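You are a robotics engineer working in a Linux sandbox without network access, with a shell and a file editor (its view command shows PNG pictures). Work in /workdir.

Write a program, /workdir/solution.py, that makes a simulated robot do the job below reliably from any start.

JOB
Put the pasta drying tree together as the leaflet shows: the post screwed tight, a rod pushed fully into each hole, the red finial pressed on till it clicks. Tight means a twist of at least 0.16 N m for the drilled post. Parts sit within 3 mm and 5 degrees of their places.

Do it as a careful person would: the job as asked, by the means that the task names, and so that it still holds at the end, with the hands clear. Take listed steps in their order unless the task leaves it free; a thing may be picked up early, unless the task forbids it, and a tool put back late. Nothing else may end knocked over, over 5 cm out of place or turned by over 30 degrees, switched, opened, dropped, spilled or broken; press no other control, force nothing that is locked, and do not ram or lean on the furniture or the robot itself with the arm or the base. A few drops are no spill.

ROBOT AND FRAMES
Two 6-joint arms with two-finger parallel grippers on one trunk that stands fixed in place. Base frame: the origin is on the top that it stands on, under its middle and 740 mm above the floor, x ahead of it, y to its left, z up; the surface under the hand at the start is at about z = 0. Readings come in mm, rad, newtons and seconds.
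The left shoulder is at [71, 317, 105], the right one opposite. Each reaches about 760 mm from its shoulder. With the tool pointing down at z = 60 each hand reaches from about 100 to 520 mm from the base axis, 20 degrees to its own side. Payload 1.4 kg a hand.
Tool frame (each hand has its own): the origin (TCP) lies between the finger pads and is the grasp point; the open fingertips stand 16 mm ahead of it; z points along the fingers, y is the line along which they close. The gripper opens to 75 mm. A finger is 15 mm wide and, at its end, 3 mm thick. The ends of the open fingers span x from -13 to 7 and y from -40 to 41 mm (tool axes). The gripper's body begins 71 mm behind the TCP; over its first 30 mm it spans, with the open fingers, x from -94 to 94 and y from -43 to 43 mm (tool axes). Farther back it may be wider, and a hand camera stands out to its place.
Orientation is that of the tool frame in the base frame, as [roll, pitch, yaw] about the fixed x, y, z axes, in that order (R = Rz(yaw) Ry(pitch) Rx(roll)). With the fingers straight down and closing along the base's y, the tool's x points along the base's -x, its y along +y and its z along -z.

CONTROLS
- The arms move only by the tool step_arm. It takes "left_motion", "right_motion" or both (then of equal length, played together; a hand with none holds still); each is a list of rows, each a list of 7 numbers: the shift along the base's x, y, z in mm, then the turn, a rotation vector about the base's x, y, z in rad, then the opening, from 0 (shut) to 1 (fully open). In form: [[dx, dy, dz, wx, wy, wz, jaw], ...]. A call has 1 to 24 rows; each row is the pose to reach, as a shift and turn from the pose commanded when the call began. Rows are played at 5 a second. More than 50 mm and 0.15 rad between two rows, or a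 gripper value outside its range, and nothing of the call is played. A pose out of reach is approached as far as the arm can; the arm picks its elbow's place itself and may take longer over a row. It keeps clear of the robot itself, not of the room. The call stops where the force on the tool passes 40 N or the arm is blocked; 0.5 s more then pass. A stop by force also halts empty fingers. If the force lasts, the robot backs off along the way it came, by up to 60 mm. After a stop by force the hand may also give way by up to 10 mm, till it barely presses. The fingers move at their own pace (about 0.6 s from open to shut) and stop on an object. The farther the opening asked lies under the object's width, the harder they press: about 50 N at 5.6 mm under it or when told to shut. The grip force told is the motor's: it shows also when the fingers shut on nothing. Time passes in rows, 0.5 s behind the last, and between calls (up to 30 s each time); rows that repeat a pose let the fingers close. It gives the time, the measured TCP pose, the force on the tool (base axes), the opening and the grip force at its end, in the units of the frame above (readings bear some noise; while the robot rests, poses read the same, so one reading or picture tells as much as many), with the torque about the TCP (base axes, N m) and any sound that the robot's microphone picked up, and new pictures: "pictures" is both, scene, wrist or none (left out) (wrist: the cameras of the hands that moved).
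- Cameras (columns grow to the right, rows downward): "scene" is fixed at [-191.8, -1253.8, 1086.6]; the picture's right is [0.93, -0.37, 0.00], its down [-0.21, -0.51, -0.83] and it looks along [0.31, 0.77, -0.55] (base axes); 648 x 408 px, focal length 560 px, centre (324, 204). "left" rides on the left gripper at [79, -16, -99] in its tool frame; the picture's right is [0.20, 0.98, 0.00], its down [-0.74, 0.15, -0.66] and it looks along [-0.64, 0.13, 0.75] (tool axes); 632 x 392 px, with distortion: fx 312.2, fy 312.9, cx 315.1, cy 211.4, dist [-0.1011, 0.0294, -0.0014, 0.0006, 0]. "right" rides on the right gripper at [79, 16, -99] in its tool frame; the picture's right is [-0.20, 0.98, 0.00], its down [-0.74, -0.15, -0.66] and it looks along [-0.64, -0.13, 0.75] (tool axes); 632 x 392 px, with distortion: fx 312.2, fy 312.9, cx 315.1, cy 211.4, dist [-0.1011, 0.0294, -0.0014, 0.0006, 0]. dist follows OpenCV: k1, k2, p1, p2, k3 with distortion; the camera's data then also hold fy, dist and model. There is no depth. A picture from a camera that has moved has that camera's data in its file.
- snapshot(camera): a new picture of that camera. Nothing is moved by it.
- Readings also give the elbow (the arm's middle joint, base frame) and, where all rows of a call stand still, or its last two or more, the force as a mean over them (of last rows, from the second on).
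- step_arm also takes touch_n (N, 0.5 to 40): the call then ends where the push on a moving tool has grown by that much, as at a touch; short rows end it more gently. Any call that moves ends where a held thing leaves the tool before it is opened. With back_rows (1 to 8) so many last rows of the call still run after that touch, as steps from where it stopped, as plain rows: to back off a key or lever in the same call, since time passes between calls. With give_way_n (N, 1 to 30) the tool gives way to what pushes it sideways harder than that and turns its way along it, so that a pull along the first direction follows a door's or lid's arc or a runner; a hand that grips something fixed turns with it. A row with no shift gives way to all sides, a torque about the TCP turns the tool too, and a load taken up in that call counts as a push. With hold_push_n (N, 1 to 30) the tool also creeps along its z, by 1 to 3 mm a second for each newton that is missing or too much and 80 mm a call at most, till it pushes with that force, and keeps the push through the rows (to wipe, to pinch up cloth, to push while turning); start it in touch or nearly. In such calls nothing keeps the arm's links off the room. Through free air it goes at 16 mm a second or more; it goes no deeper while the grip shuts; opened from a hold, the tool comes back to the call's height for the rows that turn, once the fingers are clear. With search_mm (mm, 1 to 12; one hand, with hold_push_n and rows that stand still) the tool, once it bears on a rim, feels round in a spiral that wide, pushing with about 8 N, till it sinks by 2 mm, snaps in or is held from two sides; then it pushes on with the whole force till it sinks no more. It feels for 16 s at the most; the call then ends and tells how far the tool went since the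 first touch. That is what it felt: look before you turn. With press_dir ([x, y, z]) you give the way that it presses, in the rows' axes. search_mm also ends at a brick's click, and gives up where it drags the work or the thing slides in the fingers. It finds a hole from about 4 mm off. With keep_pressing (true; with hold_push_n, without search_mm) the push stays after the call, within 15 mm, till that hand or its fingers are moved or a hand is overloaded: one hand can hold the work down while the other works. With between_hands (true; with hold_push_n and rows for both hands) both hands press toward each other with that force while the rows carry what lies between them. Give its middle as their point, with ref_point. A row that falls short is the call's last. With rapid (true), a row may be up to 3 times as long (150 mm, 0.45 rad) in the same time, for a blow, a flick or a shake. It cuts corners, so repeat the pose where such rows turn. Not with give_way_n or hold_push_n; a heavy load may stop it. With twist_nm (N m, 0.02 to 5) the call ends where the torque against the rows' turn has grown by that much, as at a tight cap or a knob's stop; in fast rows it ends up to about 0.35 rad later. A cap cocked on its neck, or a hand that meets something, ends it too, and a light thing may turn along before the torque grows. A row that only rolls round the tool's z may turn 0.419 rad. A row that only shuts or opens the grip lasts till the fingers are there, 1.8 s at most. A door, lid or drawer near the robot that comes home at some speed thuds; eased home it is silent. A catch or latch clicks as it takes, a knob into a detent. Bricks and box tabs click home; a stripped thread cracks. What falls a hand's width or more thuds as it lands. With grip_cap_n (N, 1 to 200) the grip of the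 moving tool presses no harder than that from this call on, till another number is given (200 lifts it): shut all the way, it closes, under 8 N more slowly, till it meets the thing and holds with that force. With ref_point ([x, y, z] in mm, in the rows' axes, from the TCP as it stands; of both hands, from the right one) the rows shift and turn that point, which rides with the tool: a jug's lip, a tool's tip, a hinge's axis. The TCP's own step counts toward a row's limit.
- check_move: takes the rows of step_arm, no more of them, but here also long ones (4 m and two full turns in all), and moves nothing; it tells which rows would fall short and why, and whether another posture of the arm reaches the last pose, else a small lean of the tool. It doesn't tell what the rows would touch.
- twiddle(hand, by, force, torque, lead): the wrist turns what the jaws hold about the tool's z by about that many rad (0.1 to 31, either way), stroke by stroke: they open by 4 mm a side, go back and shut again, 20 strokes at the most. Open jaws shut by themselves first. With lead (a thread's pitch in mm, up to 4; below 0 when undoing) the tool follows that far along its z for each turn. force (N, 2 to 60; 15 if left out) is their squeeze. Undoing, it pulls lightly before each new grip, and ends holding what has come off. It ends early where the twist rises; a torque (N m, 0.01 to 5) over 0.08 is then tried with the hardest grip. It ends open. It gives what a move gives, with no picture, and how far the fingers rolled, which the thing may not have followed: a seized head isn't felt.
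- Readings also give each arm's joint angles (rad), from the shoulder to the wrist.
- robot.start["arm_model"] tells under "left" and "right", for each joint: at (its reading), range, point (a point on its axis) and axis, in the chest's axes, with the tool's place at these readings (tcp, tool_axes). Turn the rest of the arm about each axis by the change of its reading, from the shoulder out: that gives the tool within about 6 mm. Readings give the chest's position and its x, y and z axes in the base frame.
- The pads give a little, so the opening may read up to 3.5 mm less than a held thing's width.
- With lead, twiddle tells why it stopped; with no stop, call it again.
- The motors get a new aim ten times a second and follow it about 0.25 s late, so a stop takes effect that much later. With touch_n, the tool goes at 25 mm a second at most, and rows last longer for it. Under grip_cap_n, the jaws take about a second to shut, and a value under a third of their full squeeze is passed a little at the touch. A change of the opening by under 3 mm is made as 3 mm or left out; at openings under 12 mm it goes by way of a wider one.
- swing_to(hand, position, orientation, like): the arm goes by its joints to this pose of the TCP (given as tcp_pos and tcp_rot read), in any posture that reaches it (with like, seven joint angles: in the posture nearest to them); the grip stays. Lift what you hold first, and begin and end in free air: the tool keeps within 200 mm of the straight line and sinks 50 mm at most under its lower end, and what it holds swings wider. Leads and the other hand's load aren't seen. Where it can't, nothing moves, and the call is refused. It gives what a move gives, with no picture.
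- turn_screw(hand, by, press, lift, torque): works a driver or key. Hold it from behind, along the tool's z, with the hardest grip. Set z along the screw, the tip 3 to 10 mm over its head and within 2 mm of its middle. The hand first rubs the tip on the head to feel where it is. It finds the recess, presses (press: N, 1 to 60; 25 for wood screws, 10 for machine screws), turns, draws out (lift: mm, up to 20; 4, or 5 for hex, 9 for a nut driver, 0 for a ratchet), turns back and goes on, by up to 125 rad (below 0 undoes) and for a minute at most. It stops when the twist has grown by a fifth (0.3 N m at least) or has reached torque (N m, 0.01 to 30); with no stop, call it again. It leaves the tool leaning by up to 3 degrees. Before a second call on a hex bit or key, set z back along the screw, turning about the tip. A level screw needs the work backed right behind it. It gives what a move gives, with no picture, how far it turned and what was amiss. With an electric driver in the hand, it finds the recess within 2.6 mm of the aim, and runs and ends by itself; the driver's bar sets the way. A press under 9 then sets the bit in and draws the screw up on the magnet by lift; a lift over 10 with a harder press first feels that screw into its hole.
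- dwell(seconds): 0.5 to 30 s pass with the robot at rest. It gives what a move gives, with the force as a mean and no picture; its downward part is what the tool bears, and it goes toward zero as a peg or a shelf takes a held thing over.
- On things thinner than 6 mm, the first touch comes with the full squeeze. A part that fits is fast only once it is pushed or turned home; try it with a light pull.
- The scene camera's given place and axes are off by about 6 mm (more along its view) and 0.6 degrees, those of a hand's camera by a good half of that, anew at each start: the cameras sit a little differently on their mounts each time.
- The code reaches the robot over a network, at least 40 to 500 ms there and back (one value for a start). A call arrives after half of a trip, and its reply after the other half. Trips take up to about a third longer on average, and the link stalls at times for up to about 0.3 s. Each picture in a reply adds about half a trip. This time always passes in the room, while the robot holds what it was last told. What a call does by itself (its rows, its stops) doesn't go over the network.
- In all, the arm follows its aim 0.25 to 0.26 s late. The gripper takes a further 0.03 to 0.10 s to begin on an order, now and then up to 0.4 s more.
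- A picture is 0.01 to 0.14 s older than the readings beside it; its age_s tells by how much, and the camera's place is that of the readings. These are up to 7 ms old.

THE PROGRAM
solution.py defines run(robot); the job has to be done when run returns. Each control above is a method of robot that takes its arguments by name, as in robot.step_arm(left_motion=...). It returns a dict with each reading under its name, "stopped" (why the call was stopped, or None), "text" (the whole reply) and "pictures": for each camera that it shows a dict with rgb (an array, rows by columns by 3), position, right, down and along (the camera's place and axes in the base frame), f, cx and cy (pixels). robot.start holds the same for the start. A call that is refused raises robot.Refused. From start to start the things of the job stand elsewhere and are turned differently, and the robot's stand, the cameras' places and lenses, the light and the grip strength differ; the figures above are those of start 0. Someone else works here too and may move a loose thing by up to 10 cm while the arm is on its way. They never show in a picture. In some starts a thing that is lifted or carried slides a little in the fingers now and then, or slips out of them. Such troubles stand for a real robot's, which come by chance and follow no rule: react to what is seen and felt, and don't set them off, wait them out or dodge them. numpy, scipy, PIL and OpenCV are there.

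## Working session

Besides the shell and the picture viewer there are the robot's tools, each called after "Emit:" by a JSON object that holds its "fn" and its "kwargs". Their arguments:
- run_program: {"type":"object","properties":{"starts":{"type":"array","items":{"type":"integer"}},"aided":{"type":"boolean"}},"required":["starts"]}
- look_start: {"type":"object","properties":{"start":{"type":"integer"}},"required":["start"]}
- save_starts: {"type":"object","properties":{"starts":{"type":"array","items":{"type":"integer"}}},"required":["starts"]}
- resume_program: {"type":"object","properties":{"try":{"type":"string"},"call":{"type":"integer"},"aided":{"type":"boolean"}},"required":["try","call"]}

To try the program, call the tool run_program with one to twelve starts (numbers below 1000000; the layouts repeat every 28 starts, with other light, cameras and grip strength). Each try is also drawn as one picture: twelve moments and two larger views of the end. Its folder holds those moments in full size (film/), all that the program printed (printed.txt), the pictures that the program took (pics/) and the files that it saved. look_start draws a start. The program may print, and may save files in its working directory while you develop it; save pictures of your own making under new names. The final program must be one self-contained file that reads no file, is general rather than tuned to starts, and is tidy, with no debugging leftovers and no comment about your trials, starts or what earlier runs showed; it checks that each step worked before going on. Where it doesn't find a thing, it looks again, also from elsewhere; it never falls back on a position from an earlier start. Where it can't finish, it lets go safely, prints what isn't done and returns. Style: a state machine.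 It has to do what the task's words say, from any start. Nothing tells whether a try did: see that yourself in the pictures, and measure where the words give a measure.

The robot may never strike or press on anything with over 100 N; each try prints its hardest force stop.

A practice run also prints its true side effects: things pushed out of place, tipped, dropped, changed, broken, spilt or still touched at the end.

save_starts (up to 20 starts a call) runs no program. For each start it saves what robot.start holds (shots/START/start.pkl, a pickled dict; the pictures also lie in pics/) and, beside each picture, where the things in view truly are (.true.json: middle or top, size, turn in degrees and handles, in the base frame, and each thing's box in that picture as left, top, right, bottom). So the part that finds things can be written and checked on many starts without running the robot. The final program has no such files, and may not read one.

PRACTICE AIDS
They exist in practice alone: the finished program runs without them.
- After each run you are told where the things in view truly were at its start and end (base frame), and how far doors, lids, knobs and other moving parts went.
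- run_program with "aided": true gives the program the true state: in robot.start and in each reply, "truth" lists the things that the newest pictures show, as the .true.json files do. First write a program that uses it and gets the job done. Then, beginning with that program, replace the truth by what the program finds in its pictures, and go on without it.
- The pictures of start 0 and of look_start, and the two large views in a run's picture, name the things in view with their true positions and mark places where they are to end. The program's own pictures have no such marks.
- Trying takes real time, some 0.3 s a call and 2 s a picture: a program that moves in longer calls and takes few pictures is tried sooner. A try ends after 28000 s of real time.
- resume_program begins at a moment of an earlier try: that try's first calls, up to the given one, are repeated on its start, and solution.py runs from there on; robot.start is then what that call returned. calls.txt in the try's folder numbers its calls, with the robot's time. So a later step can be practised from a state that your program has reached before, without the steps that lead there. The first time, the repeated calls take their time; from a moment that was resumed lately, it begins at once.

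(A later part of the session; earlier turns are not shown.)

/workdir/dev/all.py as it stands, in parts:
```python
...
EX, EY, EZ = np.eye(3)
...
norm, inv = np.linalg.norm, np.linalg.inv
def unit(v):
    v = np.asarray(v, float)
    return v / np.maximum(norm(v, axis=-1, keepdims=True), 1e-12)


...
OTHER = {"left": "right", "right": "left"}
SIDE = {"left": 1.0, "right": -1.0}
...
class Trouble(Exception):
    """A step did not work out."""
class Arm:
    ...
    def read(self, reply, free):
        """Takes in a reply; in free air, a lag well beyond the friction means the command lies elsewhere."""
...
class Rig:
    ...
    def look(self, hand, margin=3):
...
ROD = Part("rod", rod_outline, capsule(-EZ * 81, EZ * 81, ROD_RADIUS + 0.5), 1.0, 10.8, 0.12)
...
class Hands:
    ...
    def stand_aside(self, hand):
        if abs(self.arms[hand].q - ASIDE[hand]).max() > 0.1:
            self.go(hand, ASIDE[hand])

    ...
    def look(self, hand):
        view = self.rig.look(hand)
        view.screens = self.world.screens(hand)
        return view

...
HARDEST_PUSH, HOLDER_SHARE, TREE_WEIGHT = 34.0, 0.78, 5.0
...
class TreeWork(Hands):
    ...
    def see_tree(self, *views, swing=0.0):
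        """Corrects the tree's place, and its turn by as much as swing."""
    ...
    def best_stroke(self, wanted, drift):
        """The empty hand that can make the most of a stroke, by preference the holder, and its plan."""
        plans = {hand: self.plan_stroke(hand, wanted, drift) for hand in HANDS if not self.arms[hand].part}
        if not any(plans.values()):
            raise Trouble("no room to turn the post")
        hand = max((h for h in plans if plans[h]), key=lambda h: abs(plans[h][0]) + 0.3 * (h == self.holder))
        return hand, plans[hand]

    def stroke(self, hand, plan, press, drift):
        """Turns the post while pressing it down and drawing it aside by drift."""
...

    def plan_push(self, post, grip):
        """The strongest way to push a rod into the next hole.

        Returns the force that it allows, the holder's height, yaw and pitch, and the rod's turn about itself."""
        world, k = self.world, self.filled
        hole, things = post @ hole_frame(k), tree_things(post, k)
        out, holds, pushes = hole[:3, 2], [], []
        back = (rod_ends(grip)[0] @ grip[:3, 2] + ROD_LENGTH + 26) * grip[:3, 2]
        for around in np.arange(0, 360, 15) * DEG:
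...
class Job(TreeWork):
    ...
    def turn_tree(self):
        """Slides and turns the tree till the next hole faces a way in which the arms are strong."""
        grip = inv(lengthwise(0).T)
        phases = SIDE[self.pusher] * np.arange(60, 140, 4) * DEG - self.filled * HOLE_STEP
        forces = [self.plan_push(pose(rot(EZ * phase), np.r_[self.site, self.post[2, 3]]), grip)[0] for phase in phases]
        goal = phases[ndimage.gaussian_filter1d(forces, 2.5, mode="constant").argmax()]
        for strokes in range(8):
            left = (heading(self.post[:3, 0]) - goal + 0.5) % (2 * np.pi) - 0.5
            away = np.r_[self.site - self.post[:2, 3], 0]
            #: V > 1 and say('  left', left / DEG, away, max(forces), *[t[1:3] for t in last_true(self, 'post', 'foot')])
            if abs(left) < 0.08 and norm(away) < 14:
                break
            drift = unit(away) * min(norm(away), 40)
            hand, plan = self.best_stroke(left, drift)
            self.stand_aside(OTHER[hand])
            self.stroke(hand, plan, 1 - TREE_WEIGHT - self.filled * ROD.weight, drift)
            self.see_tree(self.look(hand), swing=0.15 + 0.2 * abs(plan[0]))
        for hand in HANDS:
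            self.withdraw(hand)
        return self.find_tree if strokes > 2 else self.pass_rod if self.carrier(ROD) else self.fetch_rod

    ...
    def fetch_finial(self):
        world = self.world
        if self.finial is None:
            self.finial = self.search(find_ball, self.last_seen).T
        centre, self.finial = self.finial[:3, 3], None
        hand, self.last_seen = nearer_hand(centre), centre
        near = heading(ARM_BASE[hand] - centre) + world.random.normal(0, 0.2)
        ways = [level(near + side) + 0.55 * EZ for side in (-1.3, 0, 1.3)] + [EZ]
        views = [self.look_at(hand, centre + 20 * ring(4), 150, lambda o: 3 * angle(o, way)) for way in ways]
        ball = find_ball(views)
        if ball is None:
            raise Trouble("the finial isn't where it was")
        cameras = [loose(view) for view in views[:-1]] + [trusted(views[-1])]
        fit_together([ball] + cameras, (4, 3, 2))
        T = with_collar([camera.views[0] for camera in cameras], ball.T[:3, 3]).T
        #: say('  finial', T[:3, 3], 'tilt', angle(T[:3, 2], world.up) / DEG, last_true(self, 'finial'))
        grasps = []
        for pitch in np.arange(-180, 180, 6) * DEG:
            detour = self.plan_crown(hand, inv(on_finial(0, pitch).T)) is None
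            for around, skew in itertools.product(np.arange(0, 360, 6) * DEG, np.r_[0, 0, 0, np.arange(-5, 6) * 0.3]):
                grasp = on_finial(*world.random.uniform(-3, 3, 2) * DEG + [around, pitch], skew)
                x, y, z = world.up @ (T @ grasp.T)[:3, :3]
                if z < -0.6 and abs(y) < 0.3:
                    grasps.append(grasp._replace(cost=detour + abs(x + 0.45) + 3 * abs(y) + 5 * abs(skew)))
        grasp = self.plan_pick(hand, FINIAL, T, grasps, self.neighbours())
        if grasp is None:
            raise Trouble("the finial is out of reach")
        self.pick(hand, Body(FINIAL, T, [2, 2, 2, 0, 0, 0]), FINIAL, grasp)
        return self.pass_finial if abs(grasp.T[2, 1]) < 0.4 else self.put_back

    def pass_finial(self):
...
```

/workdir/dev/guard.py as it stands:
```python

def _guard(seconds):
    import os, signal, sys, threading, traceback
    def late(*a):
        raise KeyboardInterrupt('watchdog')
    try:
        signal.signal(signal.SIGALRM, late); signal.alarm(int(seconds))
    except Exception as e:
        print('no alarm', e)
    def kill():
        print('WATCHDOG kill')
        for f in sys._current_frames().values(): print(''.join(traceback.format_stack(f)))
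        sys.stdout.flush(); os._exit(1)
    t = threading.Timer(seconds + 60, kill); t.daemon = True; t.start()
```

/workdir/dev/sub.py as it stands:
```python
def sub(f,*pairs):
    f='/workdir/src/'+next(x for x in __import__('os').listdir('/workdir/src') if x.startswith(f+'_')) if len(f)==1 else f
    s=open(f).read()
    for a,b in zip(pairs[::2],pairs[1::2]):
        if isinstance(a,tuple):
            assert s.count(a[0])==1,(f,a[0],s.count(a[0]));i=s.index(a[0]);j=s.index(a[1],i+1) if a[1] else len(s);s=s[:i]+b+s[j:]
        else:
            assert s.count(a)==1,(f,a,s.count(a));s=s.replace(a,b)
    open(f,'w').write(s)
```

```bash
cd /workdir && python3 - <<'E'
exec(open('dev/sub.py').read())
sub('i','''            drift = unit(away) * min(norm(away), 40)
            hand, plan = self.best_stroke(left, drift)
            self.stand_aside(OTHER[hand])
            self.stroke(hand, plan, 1 - TREE_WEIGHT - self.filled * ROD.weight, drift)
            self.see_tree(self.look(hand), swing=0.15 + 0.2 * abs(plan[0]))
''','''            self.shift_tree(left, unit(away) * min(norm(away), 40))
''','''        if grasp is None:
            raise Trouble("the finial is out of reach")
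''','''        if grasp is None:
            if self.post[1, 3] * SIDE[hand] > 90:
                self.shift_tree(0.2, -45 * SIDE[hand] * EY)
            raise Trouble("the finial is out of reach")
''')
sub('h','''    def plan_push(self, post, grip):''','''    def shift_tree(self, turn, drift):
        """Turns and slides the tree by one stroke, with most of its weight taken off the foot."""
        hand, plan = self.best_stroke(turn, drift)
        self.stand_aside(OTHER[hand])
        self.stroke(hand, plan, 1 - TREE_WEIGHT - self.filled * ROD.weight, drift)
        self.see_tree(self.look(hand), swing=0.15 + 0.2 * abs(plan[0]))

    def plan_push(self, post, grip):''')
E
./dry 17; python3 build.py dev/job.py 1500 'STOP=lambda J:sum(J.setbacks.values())>=3 or J.filled>=2' V=2
```

```text
1    ! fetch_finial 9 the finial is out of reach [('fetch_finial', 2354)]
1 The tree is put together.
1 17 done [29, 29, 30, 28, 28, 28, 28, 28, 28, 28] pass 3 find 3 sim 1347 cpu 50
```

Emit:
{"fn": "run_program", "kwargs": {"starts": [3,8,12], "aided": true}}

```text
start 3: the program ran to its end; ended at 757 s after 466 calls; force stops 0; side effects: pt post is still touched; pt arm is still touched; picture: runs/029_start3/film.png
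truly, at the start (base frame, mm): pasta tree foot middle [363.0, 230.0, 20.0], turned 2.0 degrees; beech rod middle [311.0, 414.0, 24.0], turned 0.0 degrees; beech rod middle [451.0, 445.0, 14.0], turned 92.0 degrees; beech rod middle [311.0, 504.0, 24.0], turned 0.0 degrees; beech rod middle [311.0, 549.0, 24.0], turned 0.0 degrees; beech rod middle [311.0, 594.0, 24.0], turned 0.0 degrees; beech rod middle [323.0, -93.0, 24.0], turned 2.0 degrees; beech rod middle [324.0, -138.0, 24.0], turned 2.0 degrees; beech rod middle [326.0, -183.0, 24.0], turned 2.0 degrees; beech rod middle [327.0, -228.0, 24.0], turned 2.0 degrees; drilled post middle [364.0, -25.0, 35.0], turned -88.0 degrees; red finial middle [578.0, 444.0, 18.0], turned -135.0 degrees; right rod board middle [364.0, -121.0, 18.0], turned -88.0 degrees; yellow t-shirt middle [598.0, 199.0, 32.0], its own corners (two of the hem, then the upper outer ends) [[519.0, 195.0, 1.0], [591.0, 203.0, 1.0], [647.0, 101.0, 1.0], [543.0, 276.0, 1.0]], the middle of its top edge [682.0, 177.0, 5.0], 21% lying open; left rod board middle [351.0, 514.0, 12.0], turned -90.0 degrees; pasta tree leaflet middle [665.0, -150.0, 133.0], turned -96.0 degrees
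truly, at the end (base frame, mm): pasta tree foot middle [367.0, 177.0, 20.0], turned 83.0 degrees; beech rod middle [359.0, 67.0, 134.0], turned 90.0 degrees; beech rod middle [450.0, 445.0, 14.0], turned 92.0 degrees; beech rod middle [311.0, 504.0, 24.0], turned 0.0 degrees; beech rod middle [311.0, 549.0, 24.0], turned 0.0 degrees; beech rod middle [311.0, 594.0, 24.0], turned 0.0 degrees; beech rod middle [323.0, -93.0, 24.0], turned 2.0 degrees; beech rod middle [324.0, -138.0, 24.0], turned 2.0 degrees; beech rod middle [326.0, -183.0, 24.0], turned 2.0 degrees; beech rod middle [327.0, -228.0, 24.0], turned 2.0 degrees; drilled post middle [367.0, 177.0, 168.0], turned -3.0 degrees; red finial middle [578.0, 444.0, 18.0], turned -135.0 degrees; right rod board middle [364.0, -121.0, 18.0], turned -88.0 degrees; yellow t-shirt middle [598.0, 199.0, 32.0], its own corners (two of the hem, then the upper outer ends) [[519.0, 195.0, 1.0], [591.0, 203.0, 1.0], [647.0, 101.0, 1.0], [543.0, 276.0, 1.0]], the middle of its top edge [682.0, 177.0, 5.0], 21% lying open; pasta tree leaflet middle [665.0, -150.0, 133.0], turned -96.0 degrees; left rod board middle [351.0, 513.0, 12.0], turned -90.0 degrees
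Trouble: the rod doesn't go in.
Trouble: the rod doesn't find its seat.
Trouble: the rod doesn't find its seat.

start 8: the program ran to its end; ended at 758 s after 342 calls; force stops 0; side effects: none; picture: runs/029_start8/film.png
truly, at the start (base frame, mm): pasta tree foot middle [263.0, -108.0, 20.0], turned 64.0 degrees; beech rod middle [300.0, 156.0, 24.0], turned 0.0 degrees; beech rod middle [300.0, 201.0, 24.0], turned 0.0 degrees; beech rod middle [408.0, 215.0, 14.0], turned 87.0 degrees; beech rod middle [239.0, 267.0, 14.0], turned 21.0 degrees; beech rod middle [263.0, 356.0, 14.0], turned -19.0 degrees; beech rod middle [300.0, -346.0, 24.0], turned 0.0 degrees; beech rod middle [392.0, -387.0, 21.0], turned -175.0 degrees; beech rod middle [300.0, -436.0, 24.0], turned 0.0 degrees; beech rod middle [300.0, -481.0, 24.0], turned 0.0 degrees; drilled post middle [343.0, -279.0, 35.0], turned -90.0 degrees; left rod board middle [340.0, 255.0, 12.0], turned -90.0 degrees; right rod board middle [340.0, -375.0, 18.0], turned -90.0 degrees; pasta tree leaflet middle [633.0, -411.0, 133.0], turned -90.0 degrees; yellow t-shirt middle [548.0, -51.0, 32.0], its own corners (two of the hem, then the upper outer ends) [[469.0, -55.0, 1.0], [541.0, -47.0, 1.0], [597.0, -149.0, 1.0], [493.0, 26.0, 1.0]], the middle of its top edge [632.0, -73.0, 5.0], 21% lying open; t-shirt leaflet middle [229.0, -445.0, -123.0], turned -90.0 degrees
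truly, at the end (base frame, mm): pasta tree foot middle [327.0, -99.0, 20.0], turned -91.0 degrees; beech rod middle [300.0, 156.0, 24.0], turned 0.0 degrees; beech rod middle [300.0, 201.0, 24.0], turned 0.0 degrees; beech rod middle [408.0, 215.0, 14.0], turned 87.0 degrees; beech rod middle [239.0, 267.0, 14.0], turned 21.0 degrees; beech rod middle [263.0, 356.0, 14.0], turned -19.0 degrees; beech rod middle [370.0, -38.0, 136.0], turned -126.0 degrees; beech rod middle [323.0, -25.0, 155.0], turned 93.0 degrees; beech rod middle [300.0, -436.0, 24.0], turned 0.0 degrees; beech rod middle [300.0, -481.0, 24.0], turned 0.0 degrees; drilled post middle [327.0, -99.0, 168.0], turned 145.0 degrees; red finial middle [570.0, 189.0, 18.0], turned -45.0 degrees; yellow t-shirt middle [548.0, -51.0, 32.0], its own corners (two of the hem, then the upper outer ends) [[469.0, -55.0, 1.0], [541.0, -47.0, 1.0], [597.0, -149.0, 1.0], [493.0, 26.0, 1.0]], the middle of its top edge [632.0, -73.0, 5.0], 21% lying open; left rod board middle [340.0, 255.0, 12.0], turned -90.0 degrees; right rod board middle [340.0, -376.0, 18.0], turned -90.0 degrees; pasta tree leaflet middle [633.0, -411.0, 133.0], turned -90.0 degrees

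start 12: the program ran to its end; ended at 779 s after 384 calls; force stops 0; side effects: none; picture: runs/029_start12/film.png
truly, at the start (base frame, mm): pasta tree foot middle [250.0, 204.0, 20.0], turned 43.0 degrees; beech rod middle [313.0, 433.0, 24.0], turned 24.0 degrees; beech rod middle [295.0, 474.0, 24.0], turned 24.0 degrees; beech rod middle [276.0, 515.0, 24.0], turned 24.0 degrees; beech rod middle [257.0, 556.0, 24.0], turned 24.0 degrees; beech rod middle [239.0, 597.0, 24.0], turned 24.0 degrees; beech rod middle [254.0, -86.0, 24.0], turned -2.0 degrees; beech rod middle [252.0, -131.0, 24.0], turned -2.0 degrees; beech rod middle [250.0, -176.0, 24.0], turned -2.0 degrees; beech rod middle [249.0, -221.0, 24.0], turned -2.0 degrees; drilled post middle [299.0, -21.0, 35.0], turned -92.0 degrees; red finial middle [285.0, 665.0, 26.0], turned -153.0 degrees; yellow t-shirt middle [498.0, 199.0, 32.0], its own corners (two of the hem, then the upper outer ends) [[419.0, 195.0, 1.0], [491.0, 203.0, 1.0], [547.0, 101.0, 1.0], [443.0, 276.0, 1.0]], the middle of its top edge [582.0, 177.0, 5.0], 21% lying open; right rod board middle [292.0, -117.0, 18.0], turned -92.0 degrees; pasta tree leaflet middle [575.0, -134.0, 133.0], turned -90.0 degrees; left rod board middle [309.0, 540.0, 12.0], turned -66.0 degrees
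truly, at the end (base frame, mm): pasta tree foot middle [316.0, 165.0, 20.0], turned 20.0 degrees; beech rod middle [265.0, 112.0, 136.0], turned 46.0 degrees; beech rod middle [312.0, 91.0, 155.0], turned 87.0 degrees; beech rod middle [276.0, 514.0, 24.0], turned 24.0 degrees; beech rod middle [257.0, 555.0, 24.0], turned 24.0 degrees; beech rod middle [239.0, 596.0, 24.0], turned 24.0 degrees; beech rod middle [254.0, -86.0, 24.0], turned -2.0 degrees; beech rod middle [252.0, -131.0, 24.0], turned -2.0 degrees; beech rod middle [250.0, -176.0, 24.0], turned -2.0 degrees; beech rod middle [249.0, -221.0, 24.0], turned -2.0 degrees; drilled post middle [316.0, 165.0, 168.0], turned -45.0 degrees; red finial middle [285.0, 665.0, 26.0], turned -153.0 degrees; right rod board middle [292.0, -117.0, 18.0], turned -92.0 degrees; left rod board middle [309.0, 539.0, 12.0], turned -66.0 degrees; yellow t-shirt middle [498.0, 199.0, 32.0], its own corners (two of the hem, then the upper outer ends) [[419.0, 194.0, 1.0], [491.0, 203.0, 1.0], [547.0, 101.0, 1.0], [443.0, 276.0, 1.0]], the middle of its top edge [582.0, 177.0, 5.0], 20% lying open; pasta tree leaflet middle [575.0, -134.0, 133.0], turned -90.0 degrees
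Trouble: the rod stands out.
Trouble: the rod isn't seen in its hole.
```

```bash
cd /workdir && ./o
```

```text
== runs/029_start12
Trouble: the rod stands out.
Trouble: the rod isnt seen in its hole.
 found True True 9 [3082 3704]
survey -> 54 t 65 cpu 14
fetch_post -> 59 t 88 cpu 0
 off 71 [ 4.2 -5.1 -0 ] depth -1.5
 off 76 [-1.1 -1.9 0 ] depth 0.53
 off 80 [-0.2 -0.2 0 ] depth -4.52
 off 83 [-4.1 0.9 0 ] depth 14.5
 off 86 [ 0.6 -0.1 -0 ] depth 16.36
set_post -> 88 t 137 cpu 0
 grain 0 0.9 0.9 0.39
 screwed 114.59 0 gap -1.13 ([250 204 20] 43) ([250 204 172] -135)
 grain 0 0.9 0.9 0.39
 screwed 229.18 0 gap -1.03 ([250 204 20] 43) ([250 204 172] 112)
 grain 0 0.9 0.9 0.28
 screwed 343.77 0 gap 0.25 ([250 204 20] 43) ([250 204 172] -1)
 grain 0 0.9 0.9 0.39
 screwed 458.37 0 gap -0.19 ([250 204 20] 43) ([250 204 171] -114)
 grain 0 0.91 0.91 0.39
 screwed 572.96 0 gap 1.29 ([250 204 20] 43) ([250 204 171] 133)
 grain 0 0.91 0.91 0.39
 screwed 687.55 0 gap 1.04 ([250 204 20] 43) ([250 204 170] 21)
 grain 0 0.91 0.91 0.39
 screwed 802.14 0 gap 0.59 ([250 204 20] 43) ([250 204 170] -92)
 grain -1 0.9 0.9 0.39
 screwed 917.73 -1 gap 0.79 ([251 204 20] 44) ([251 204 170] 155)
 grain 0 0.91 0.91 0.4
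 screwed 1032.32 0 gap 0.92 ([252 204 20] 44) ([252 204 169] 42)
 grain 0 0.9 0.9 0.4
 screwed 1146.92 0 gap 0.68 ([252 205 20] 44) ([252 205 169] -71)
 grain 0 0.9 0.9 0.4
 screwed 1261.51 0 gap 0.14 ([252 205 20] 44) ([252 205 168] 176)
 grain 0 0.91 0.91 0.4
 screwed 1376.1 0 gap -0.08 ([252 205 20] 44) ([252 205 168] 63)
 grain 20 0.78 0.17 0.41
 screwed 1470.69 20 gap -0.02 ([257 213 20] 24) ([257 213 168] -41)
 grain 76 0.64 0.1 0.38
 screwed 1509.28 76 gap -0.16 ([256 220 20] -52) ([256 220 168] -116)
screw_post -> 204 t 397 cpu 6
find_tree -> 211 t 413 cpu 0
 left 244.73 [ 60.4 -50.8 0 ] 29.86 ([256 220 20] -52) ([256 220 168] -116)
 stroke 220 right [108.9 180 120.1 0.1]
 fit 221 see_tree post 0.74/70 [ 0.1 0.2 -0.6] foot 0.00/0 [ 0.2 0.1 -0.6]
 left 152.55 [ 30.4 -28.5 0 ] 29.86 ([290 197 20] -158) ([290 197 168] 137)
 stroke 230 right [114.6 180 122.1 0.3]
 left 26.21 [-6.4 -0.4 0 ] 29.86 ([327 169 20] 88) ([327 169 168] 23)
 stroke 240 left [ 26.2 180 -8.3 0.1]
 left -0.23 [-6.5 0.1 0 ] 29.86 ([325 169 20] 62) ([325 169 168] -3)
turn_tree -> 242 t 495 cpu 2
find_tree -> 247 t 505 cpu 0
 left -0.1 [-8.6 -3.2 0 ] 29.86 ([325 169 20] 62) ([325 169 168] -3)
turn_tree -> 247 t 505 cpu 0
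fetch_rod -> 252 t 515 cpu 0
pass_rod -> 261 t 531 cpu 1
pass_rod -> 261 t 531 cpu 0
 plan 28.72 [132 -0.9 0.3] 6.02 hole -92.1
hold_post -> 267 t 548 cpu 0
 off 275 [ 0.5 -0 -1.7] depth -2.55
 off 278 [ 1 -0.1 -0 ] depth 3.21
start_rod -> 278 t 565 cpu 0
 push 8 3.31 [ 0.5 0.3 -0.1] [-0.1 -0.1 0.7]
 push 11 4.48 [ 0.7 0.5 -0.1] [-0.1 -0.2 0.6]
 push 14 5.81 [ 0.8 0.6 -0.3] [-0.1 -0.2 0.5]
 push 17 6.97 [ 1 0.9 -0.1] [ 0 -0.5 0.4]
 push 20 11.09 [ 1.5 0.5 -0.1] [ 0 -0.5 0.1]
 push 20 14.38 [1.6 0.5 0 ] [ 0 -0.7 0.1]
 push 20 17.38 [1.6 0.4 0 ] [ 0.1 -0.8 0.1]
 push 23 26.47 [-1.1 -3.2 -0.1] [-0 -0.7 0.2]
 push 23 31.05 [-1.1 -3.2 -0.1] [-0.1 -0.7 -0 ]
 push 23 31.17 [-1.1 -3.2 -0.1] [-0.1 -0.7 0 ]
 push 26 31.06 [-0.8 -3.1 0.3] [ 0.1 -0.6 0.2]
push_rod -> 293 t 594 cpu 0
 rod 0 needed 20 of 28.72 proud 0.94 0.94 [(0.1)]
check_rod -> 295 t 598 cpu 0
 left 37.56 [-4.3 2.8 0 ] 29.89 ([322 166 20] 60) ([322 166 168] -4)
 stroke 304 left [ 37.6 180 -3.3 0.1]
 left 1.17 [-2.5 -0.6 0 ] 29.89 ([321 170 20] 23) ([321 170 168] -42)
turn_tree -> 306 t 624 cpu 1
fetch_rod -> 311 t 634 cpu 0
pass_rod -> 322 t 659 cpu 1
pass_rod -> 322 t 659 cpu 0
 plan 29.74 [146 -0.7 0.2] 0 hole -90.83
hold_post -> 326 t 668 cpu 0
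 off 335 [ 1.9 -0.1 -0.7] depth -5
 off 338 [-0.1 0 1.1] depth -3.04
 off 341 [-0.4 0 0.3] depth 3.79
start_rod -> 341 t 692 cpu 0
 push 8 3.32 [0.2 0.6 0 ] [-0.1 -0 -0.3]
 push 17 3.12 [0.7 1 0.3] [-0 -0 -0.2]
 push 20 3.69 [0.8 1.1 0.3] [-0.2 -0.2 -0.1]
 push 23 3.79 [0.9 1.3 0.6] [-0.1 -0.2 -0 ]
 push 26 16.25 [-2.4 -3.7 0.9] [-0.2 -0.2 0.4]
 push 26 21.96 [-2.4 -3.8 0.9] [-0.1 -0.2 -0 ]
 push 26 23.06 [-2.4 -3.7 0.9] [-0.2 -0.2 -0 ]
 push 29 31.2 [-3.6 -4.8 1.3] [-0.3 -0 -0 ]
 push 29 30.87 [-3.4 -4.6 1.4] [-0.3 0 0 ]
 push 29.74 30.98 [-3.5 -4.4 1.1] [-0.3 0 0 ]
push_rod -> 355 t 720 cpu 0
 fit 357 see_rod post 0.69/35 [-2 -3 0.3] foot 0.00/0 [-2.2 -3.3 0.3]
 rod 1 needed 26 of 29.74 proud 6.48 0.94 [(0.1)]
 TROUBLE 357 the rod stands out []
check_rod -> 357 t 724 cpu 0
 plan 29.65 [146 -0.8 0.2] 0 hole -93.64
hold_post -> 361 t 729 cpu 0
regrip_rod -> 365 t 738 cpu 0
 push 8 25.19 [0.5 0.4 0.1] [ 0.1 -0.1 -0 ]
 push 28 24.13 [1.4 1.5 0.5] [ 0.2 -0.1 0.2]
 push 29.65 23.94 [1.6 1.6 0.6] [ 0.1 -0 0.2]
push_rod -> 372 t 755 cpu 0
 TROUBLE 374 the rod isnt seen in its hole [(check_rod 2304) (see_rod 2296)]
check_rod -> 374 t 759 cpu 0
recover -> 377 t 764 cpu 0
find_tree -> 382 t 774 cpu 0
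 rod 1 needed 31 of 29.65 proud -24.05 0.95 [(0.1)]
check_rod -> 384 t 778 cpu 0
== runs/029_start3
Trouble: the rod doesnt go in.
Trouble: the rod doesnt find its seat.
Trouble: the rod doesnt find its seat.
 found True True 9 [3256 3780]
survey -> 54 t 58 cpu 13
fetch_post -> 59 t 80 cpu 0
 off 70 [ 1.2 0.1 -0 ] depth -4.48
 off 73 [-0.4 0.8 0 ] depth 6.5
set_post -> 75 t 106 cpu 0
 grain -14 0.16 0.08 0.14
 screwed 117.13 -14 gap -0.76 ([362 230 20] 2) ([362 230 172] 173)
 grain 1 0.87 0.86 0.13
 screwed 236.45 1 gap -1.05 ([361 229 20] 1) ([361 229 172] 51)
 grain 1 0.89 0.89 0.2
 screwed 355.77 1 gap 0.12 ([361 229 20] 0) ([361 229 172] -71)
 grain 0 0.91 0.91 0.14
 screwed 470.37 0 gap -3.05 ([361 229 20] 0) ([361 229 171] 174)
 grain 0 0.86 0.86 0.2
 screwed 584.96 0 gap 2.05 ([361 229 20] 0) ([361 229 171] 59)
 grain 0 0.92 0.92 0.16
 screwed 699.55 0 gap 2.25 ([361 229 20] 0) ([361 229 170] -57)
 grain -1 0.88 0.87 0.15
 screwed 815.14 -1 gap 1.68 ([360 229 20] 1) ([360 229 170] -172)
 grain 0 0.89 0.89 0.1
 screwed 929.73 0 gap 1.35 ([360 229 20] 1) ([360 229 170] 72)
 grain 0 0.92 0.92 0.15
 screwed 1044.32 0 gap 1.01 ([360 228 20] 1) ([360 228 169] -44)
 grain 8 0.85 0.57 0.16
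 screwed 1150.92 8 gap 0.77 ([352 232 20] -8) ([352 232 169] -160)
 grain 2 0.88 0.72 0.17
 screwed 1263.51 2 gap 0.31 ([350 231 20] -10) ([350 231 168] 84)
 grain 0 0.92 0.92 0.21
 screwed 1378.1 0 gap 0.19 ([349 231 20] -10) ([349 231 168] -32)
 grain 42 0.8 0 0.2
 screwed 1450.69 42 gap -0.08 ([347 235 20] -51) ([347 235 168] -137)
screw_post -> 195 t 351 cpu 5
find_tree -> 201 t 362 cpu 0
 left 228.63 [ 16.8 -57.9 0 ] 28.72 ([347 235 20] -51) ([347 235 168] -137)
 stroke 211 left [103.1 180 31.3 0.3]
 left 124.09 [ 0.1 -21 0 ] 28.72 ([363 196 20] -155) ([363 196 168] 119)
 stroke 221 left [120.3 180 37 0.3]
 left 2.21 [-2.6 2.1 0 ] 28.72 ([365 173 20] 83) ([365 173 168] -3)
turn_tree -> 223 t 422 cpu 1
fetch_rod -> 228 t 432 cpu 0
pass_rod -> 238 t 451 cpu 1
pass_rod -> 238 t 451 cpu 0
 plan 28.72 [128 -0.9 0.2] 6.02 hole -93.79
hold_post -> 242 t 461 cpu 0
 fit 245 measure rod 0.74/56 [ 8.6 -0.8 -1.5] post 0.95/102 [-2.6 1 2 ]
 fit 249 measure rod 0.63/47 [ 7.7 -1.2 -1.3] post 0.94/103 [-3 1 2.2]
 off 249 [-2 0.1 0.3] depth -4.99
 off 252 [-1.7 0.1 -0.7] depth -4.92
 fit 255 measure rod 0.74/60 [ 5.4 0.9 -0.5] post 0.87/97 [-3.1 1.2 2.3]
 off 255 [-0.6 0 0.6] depth -1.54
 off 258 [-1 0 -1.7] depth 2.81
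start_rod -> 258 t 479 cpu 0
 push 8 3.85 [ 0 -0.3 -0.2] [ 0 -0.1 -0.6]
 push 11 3.9 [ 0.2 -0.2 -0.2] [-0 0 -0.5]
 push 14 4.36 [ 0.3 -0.4 -0.2] [-0.1 -0.1 -0.4]
 push 17 4.18 [ 0.5 -0.1 0.1] [-0.1 -0 -0.3]
 push 20 4.86 [ 0.3 -0 -0.3] [ 0.1 -0.2 -0.1]
 push 23 5.15 [ 0.6 0.1 -0.2] [ 0.1 -0.4 -0.1]
 push 26 5.79 [ 0.6 -0.1 -0.2] [ 0.1 -0.2 0 ]
 push 28.72 6.21 [ 0.6 0.1 -0 ] [ 0 -0.5 0.1]
 TROUBLE 267 the rod doesnt go in [(push_rod 2279)]
push_rod -> 267 t 497 cpu 0
recover -> 271 t 503 cpu 0
find_tree -> 276 t 515 cpu 0
 left 2.07 [-1.4 2 0 ] 28.72 ([365 174 20] 83) ([365 174 168] -3)
turn_tree -> 276 t 515 cpu 0
pass_rod -> 276 t 515 cpu 0
 plan 28.72 [128 -0.9 0.2] 6.02 hole -93.93
hold_post -> 280 t 524 cpu 0
 fit 287 measure rod 0.72/59 [ 2.2 -0.2 0.7] post 0.92/106 [-2.6 1.4 1.7]
 off 287 [ 5.2 -0.3 2 ] depth -4.12
 fit 291 measure rod 0.74/62 [ 0.9 -0.5 0.7] post 0.93/107 [-3.1 1.3 1.8]
 off 291 [-0.9 0.1 0.2] depth -3.91
 fit 294 measure rod 0.70/57 [ 1.5 -0.4 0.6] post 0.90/102 [-2.3 1.3 1.8]
 off 294 [-0.5 0 -0.3] depth 0.35
 fit 297 measure rod 0.69/53 [ 1.7 -0.3 0.5] post 0.88/100 [-2.6 1.7 1.8]
 off 297 [ 0.8 -0.1 0.9] depth 0.96
 fit 300 measure rod 0.71/53 [ 2.5 -0.2 0.7] post 0.88/100 [-2.2 2.2 1.9]
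 off 300 [ 0.9 -0.1 0.9] depth 0.95
 fit 304 measure rod 0.71/59 [ 2.2 -0.1 0.8] post 0.90/103 [-2.3 1.5 1.5]
 off 304 [-0.1 0 0.9] depth -4.35
 fit 307 measure rod 0.68/51 [ 2 -0.3 0.6] post 0.90/103 [-1.7 1.9 1.8]
 off 307 [ 0.7 -0 0.8] depth 0.75
 fit 310 measure rod 0.70/53 [ 2.3 -0.3 0.6] post 0.88/100 [-2.1 2 1.9]
 off 310 [ 0.9 -0.1 0.7] depth 0.88
 fit 313 measure rod 0.71/55 [ 2.8 -0.2 0.6] post 0.88/100 [-1.9 2.2 1.2]
 off 313 [ 1.1 -0.1 1 ] depth 0.83
 off 319 [-0.3 0 -0.8] depth -3.92
 fit 322 measure rod 0.71/60 [ 2.2 -0.3 0.4] post 0.93/104 [-2.1 1.8 1.4]
 off 322 [-0.5 0 -1.5] depth 0.07
 fit 325 measure rod 0.65/51 [ 1.9 -0.4 0.4] post 0.88/99 [-1.9 2.3 1.6]
 off 325 [ 0.2 -0 1.4] depth 1.01
 off 328 [-5.4 0.3 -2 ] depth 1.42
 fit 333 measure rod 0.72/60 [3.4 0 0.9] post 0.89/102 [-2.5 2.1 1.5]
 off 333 [-0.9 0 1.2] depth -4.03
 fit 336 measure rod 0.70/53 [ 3 -0.2 0.6] post 0.90/103 [-2.1 2.3 1.4]
 off 336 [ 0.8 -0 0.2] depth 0.96
 fit 339 measure rod 0.71/54 [ 2.9 -0.1 0.7] post 0.90/102 [-1.9 2.6 1.6]
 off 339 [ 0.4 -0 0.7] depth 1.19
 fit 342 measure rod 0.71/53 [ 3.2 -0 0.8] post 0.89/101 [-2.1 2.5 1.7]
 off 342 [ 0.2 -0 0.6] depth 1.57
 off 347 [-0.6 0 -0.9] depth -4.27
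 fit 350 measure rod 0.70/53 [ 2.7 -0.2 0.4] post 0.89/100 [-2 2.5 1.5]
 off 350 [-0.9 0.1 0.8] depth 1.31
 fit 353 measure rod 0.73/55 [ 2.4 -0.5 0.5] post 0.89/100 [-1.7 2.6 2.1]
 off 353 [-0.4 0 0.2] depth 1.03
 fit 356 measure rod 0.75/56 [ 3 -0.6 0.4] post 0.88/97 [-1.5 2.3 1.8]
 off 356 [ 0.8 -0 0.9] depth 1.44
 fit 362 measure rod 0.74/64 [ 2.3 -0.6 0.8] post 0.92/100 [-1.6 2.4 1.7]
 off 362 [-6.4 0.3 4 ] depth -4.51
 fit 365 measure rod 0.72/59 [ 2.5 -0.9 0.5] post 0.93/103 [-1.3 1.9 1.8]
 off 365 [ 1.7 -0.1 -0.5] depth -4.1
 fit 368 measure rod 0.68/50 [ 2.2 -0.9 0.5] post 0.91/102 [-1.9 2.8 1.7]
 off 368 [ 0.8 -0.1 0.8] depth 0.65
 off 371 [ 0.8 -0 0.7] depth 0.69
 off 374 [ 0.7 -0 0.8] depth 1.15
 fit 378 measure rod 0.66/54 [ 2.2 -0.7 0.9] post 0.92/102 [-2.1 2.6 1.7]
 off 378 [ 0.6 -0 1 ] depth -3.3
 off 381 [-0.9 0.1 -0.8] depth 0.6
 off 384 [-0.6 0 -0.2] depth 0.58
 fit 387 measure rod 0.74/53 [ 3 -0.8 0.6] post 0.88/98 [-1.1 2.8 1.7]
 off 387 [ 1.3 -0.1 1.1] depth 1.06
 fit 392 measure rod 0.63/52 [ 2.3 -0.9 0.9] post 0.93/103 [-1.5 2.5 1.9]
 off 392 [-2 0.1 0.1] depth -4.18
 TROUBLE 392 the rod doesnt find its seat [(start_rod 2239) (enter 1750)]
start_rod -> 392 t 651 cpu 4
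recover -> 395 t 657 cpu 0
find_tree -> 400 t 669 cpu 0
 left 2.37 [-2.2 -0.3 0 ] 28.72 ([366 176 20] 83) ([366 176 168] -3)
turn_tree -> 400 t 669 cpu 0
pass_rod -> 400 t 669 cpu 0
 plan 28.72 [128 -0.9 0.2] 6.02 hole -93.63
hold_post -> 404 t 678 cpu 0
 fit 407 measure rod 0.73/60 [ 6.7 -2.8 -1 ] post 0.94/99 [-2.6 1.2 2.1]
 off 412 [-3 0.2 1.3] depth -0.79
 fit 417 measure rod 0.67/54 [ 4.3 -0.5 0.2] post 0.86/93 [-2.8 1.4 2.2]
 off 417 [-0.2 0 2.4] depth -3.66
 fit 422 measure rod 0.69/59 [ 2.1 -0.9 0.4] post 0.96/107 [-2.2 1 1.4]
 off 422 [-2.7 0.2 -0.5] depth -5.17
 fit 425 measure rod 0.75/62 [ 4.8 -0.4 -0.2] post 0.93/100 [-2.1 0.8 1.8]
 off 425 [ 1.2 -0.1 -1 ] depth -3.69
 off 428 [ 2 -0.1 -1.8] depth 1.85
 off 431 [ 0.9 -0.1 0 ] depth 1.48
 fit 434 measure rod 0.72/53 [ 3.1 -0.8 0.4] post 0.93/101 [-2 1.8 1.8]
 off 434 [-0.8 0 1.1] depth 1.06
 fit 438 measure rod 0.71/59 [ 2.6 -0.8 0.7] post 0.92/101 [-3 1.8 1.1]
 off 438 [-2.1 0.1 1.6] depth -4.87
 fit 443 measure rod 0.65/55 [ 2.1 -1 0.5] post 0.96/106 [-1.6 1.2 2.1]
 off 443 [-1.5 0.1 -1.7] depth -4.18
 fit 446 measure rod 0.72/57 [ 3.9 -0.5 0.1] post 0.91/99 [-2.1 1.1 1.9]
 off 446 [ 2.1 -0.1 0.8] depth -3.35
 fit 449 measure rod 0.73/59 [ 3.7 -0.6 -0.2] post 0.92/99 [-2.9 1.2 1.9]
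 off 449 [-0.4 0 -0.6] depth -3.23
 off 452 [-0.4 0 -0.6] depth 1.19
 off 455 [ 0.5 -0 -0.5] depth 1.8
 off 458 [ 4.2 -0.2 -2.8] depth 2.86
 fit 463 measure rod 0.71/57 [ 3.1 -0.7 0.9] post 0.92/102 [-1.8 1 2 ]
 off 463 [-1.2 0.1 1.9] depth -4.64
 fit 466 measure rod 0.70/58 [ 3.8 -0.6 -0.1] post 0.94/101 [-2.1 1.1 1.8]
 off 466 [ 1.1 -0.1 -2 ] depth -4.02
 TROUBLE 466 the rod doesnt find its seat [(start_rod 2239) (enter 1750)]
start_rod -> 466 t 756 cpu 2
== runs/029_start8
 found True True 9 [2694 3976]
survey -> 54 t 80 cpu 15
fetch_post -> 59 t 105 cpu 0
 off 70 [ 1.5 -0.6 -0 ] depth -3.98
 off 73 [ 0.5 -1.1 -0 ] depth 11.75
set_post -> 75 t 137 cpu 0
 grain 0 0.91 0.91 0.74
 screwed 97.4 0 gap 4.18 ([262 -108 20] 64) ([262 -108 172] -157)
 grain 2 0.88 0.8 0.69
 screwed 209.99 2 gap 3.28 ([262 -107 20] 63) ([262 -107 172] 89)
 grain 1 0.92 0.91 0.7
 screwed 323.59 1 gap 2.73 ([262 -107 20] 62) ([262 -107 172] -25)
 grain 0 0.92 0.92 0.7
 screwed 438.18 0 gap 2.87 ([262 -108 20] 62) ([262 -108 171] -140)
 grain 1 0.92 0.89 0.7
 screwed 551.77 1 gap 2.52 ([262 -107 20] 61) ([262 -107 171] 106)
 grain 0 0.93 0.93 0.7
 screwed 666.36 0 gap 2.55 ([262 -107 20] 61) ([262 -107 170] -8)
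 grain 0 0.93 0.93 0.7
 screwed 780.95 0 gap -0.81 ([262 -107 20] 61) ([262 -107 170] -123)
 grain 1 0.92 0.91 0.68
 screwed 894.54 1 gap 1.6 ([262 -107 20] 60) ([262 -107 170] 123)
 grain 1 0.92 0.9 0.69
 screwed 1008.14 1 gap -1.6 ([262 -106 20] 60) ([262 -106 169] 9)
 grain 0 0.93 0.93 0.7
 screwed 1122.73 0 gap 0.93 ([262 -106 20] 59) ([262 -106 169] -105)
 grain 0 0.93 0.93 0.69
 screwed 1237.32 0 gap -0.05 ([262 -105 20] 59) ([262 -105 168] 141)
 grain 2 0.9 0.77 0.71
 screwed 1349.91 2 gap -0.18 ([261 -102 20] 57) ([261 -102 168] 28)
 grain 15 0.83 -0.04 0.7
 screwed 1449.5 15 gap -0.55 ([261 -100 20] 42) ([261 -100 168] -83)
 grain 90 0.75 0.03 0.69
 screwed 1474.09 90 gap -0.72 ([258 -99 20] -48) ([258 -99 168] -173)
screw_post -> 204 t 454 cpu 5
find_tree -> 210 t 468 cpu 0
 left 5.02 [74.6 -9.7 0 ] 28.72 ([258 -99 20] -48) ([258 -99 168] -173)
 stroke 218 right [ 5 180 57.8 0.1]
 left 1.02 [39.2 -2.6 0 ] 28.72 ([293 -103 20] -52) ([293 -103 168] -176)
 stroke 226 right [ 1 180 40.4 0.1]
 left 1.02 [6.8 1.4 0 ] 28.72 ([325 -107 20] -52) ([325 -107 168] -176)
turn_tree -> 228 t 509 cpu 0
fetch_rod -> 233 t 521 cpu 0
pass_rod -> 242 t 543 cpu 1
pass_rod -> 242 t 543 cpu 0
 plan 28.72 [132 0.9 0.3] 3.4 hole 93.02
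hold_post -> 248 t 562 cpu 0
 fit 251 measure rod 0.72/85 [-6.3 -9.2 -1 ] post 0.89/111 [-0.1 0 0.2]
 off 255 [10.5 0.7 2.6] depth -15.14
 off 258 [-0.6 -0 0.1] depth -4.72
 off 261 [0.3 0 0.6] depth 3.91
start_rod -> 261 t 583 cpu 0
 push 8 3.98 [ 0 -0.2 0 ] [-0.1 -0.2 -0.1]
 push 11 4.13 [ 0.2 -0.2 -0.2] [-0.1 -0.2 -0.1]
 push 14 8.13 [0.4 0.3 0.2] [ 0 -0.2 -0.1]
 push 14 10.14 [0.4 0.3 0.2] [ 0 -0.2 0.1]
 push 17 19.95 [-3.2 5 0.1] [ 0.1 -0.2 -0.5]
 push 17 24.69 [-3.2 5 0.1] [ 0.1 -0.5 -0.2]
 push 17 29.96 [-3.2 5.1 0.1] [ 0.2 -0.6 -0.1]
 push 17 31.95 [-3.2 5.1 0.1] [ 0.3 -0.5 -0 ]
 push 20 31.79 [-2.8 4.7 0.2] [ 0.2 -0.5 -0.2]
 push 23 32.43 [-2.5 4.9 0.4] [ 0.2 -0.5 -0.2]
 push 26 32.09 [-2.2 4.6 0.3] [ 0.2 -0.5 -0.2]
push_rod -> 276 t 616 cpu 0
 rod 0 needed 17 of 28.72 proud -25.54 0.65 [(0.2)]
check_rod -> 278 t 620 cpu 0
 left 37.49 [ 9.7 -4.1 0 ] 28.72 ([321 -103 20] -50) ([321 -103 168] -174)
 stroke 287 right [ 37.5 180 54.4 0.1]
 left 8.61 [ 0.9 -1.8 0 ] 28.72 ([331 -103 20] -85) ([331 -103 168] 151)
 stroke 295 right [ 8.6 180 41.7 0.1]
 left -0.1 [ 0 -1.3 0 ] 28.72 ([332 -105 20] -93) ([332 -105 168] 143)
turn_tree -> 297 t 661 cpu 1
fetch_rod -> 302 t 674 cpu 0
pass_rod -> 311 t 694 cpu 1
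pass_rod -> 311 t 694 cpu 0
 plan 28.34 [150 0.9 0.3] 3.14 hole 91.89
hold_post -> 315 t 705 cpu 0
 off 323 [1.4 0.1 0.4] depth -2.94
 off 326 [-0.5 -0 0.4] depth 5.48
start_rod -> 326 t 722 cpu 0
 push 8 5.07 [ 0.9 -0.7 -0.4] [0 0 0.2]
 push 14 5.39 [ 1.2 -0.6 -0.3] [0 0.1 0.1]
 push 17 5.88 [ 1.3 -0.4 -0.2] [-0 0 -0.1]
 push 20 17.14 [-3.3 5.5 -0.2] [-0 0.1 -1.1]
 push 20 22.95 [-3.3 5.5 -0.2] [ 0 0.2 -0.5]
 push 20 28.75 [-3.5 5.7 -0.1] [ 0 0.1 -0.1]
 push 20 33.33 [-3.5 5.7 -0.1] [ 0.1 0.3 -0 ]
 push 20 33.61 [-3.6 5.7 -0.1] [ 0.1 0.3 -0.3]
 push 23 33.76 [-3.4 5.4 0 ] [ 0.1 0.3 -0.2]
 push 26 33.97 [-3 5.4 0.2] [ 0.1 0.3 -0.2]
push_rod -> 340 t 754 cpu 0
 rod 1 needed 20 of 28.34 proud 1.39 0.63 [(0.1)]
check_rod -> 342 t 757 cpu 0
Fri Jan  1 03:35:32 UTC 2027
```

```bash
cd /workdir
cat dev/pf.py; python3 dev/pf.py 029_start3 245 255 x2 || true
```

```text
"""pf.py RUN n [n...] [x2]: draws the fits made at these call numbers -> /tmp/pf.png"""
exec(open('/workdir/dev/off.py').read())
run=sys.argv[1];L=load_log(run);F,VW=pickle.load(open(f'/workdir/runs/{run}/fits.pkl','rb'));ims=[];sc=2 if 'x2' in sys.argv else 1
for n in [int(a) for a in sys.argv[2:] if a.isdigit()]:
    for f in [f for f in F if f['n']==n][-1:]:
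        for tag,uvs in f['pics']:
            im=cv2.resize(L[tag][2]['pictures'][VW[tag][0]]['rgb'][...,::-1],None,fx=sc,fy=sc,interpolation=cv2.INTER_CUBIC)
            for U,col in zip([] if 'raw' in sys.argv else uvs,[(0,255,0),(255,0,255),(255,255,0),(0,255,255),(255,0,0)]*4):
                for u in U:cv2.circle(im,tuple(np.round(((u+.5)*sc-.5)*16).astype(int)),10,col,-1,cv2.LINE_AA,4)
            cv2.putText(im,f"{n} {VW[tag][0]} {f['who']}",(5,15),0,.5,(255,255,255),1);ims.append(im)
k=1 if sc==2 or len(ims)==1 else 2
while len(ims)%k:ims.append(ims[0]*0)
cv2.imwrite('/tmp/pf.png',np.vstack([np.hstack(ims[i:i+k]) for i in range(0,len(ims),k)]))
```

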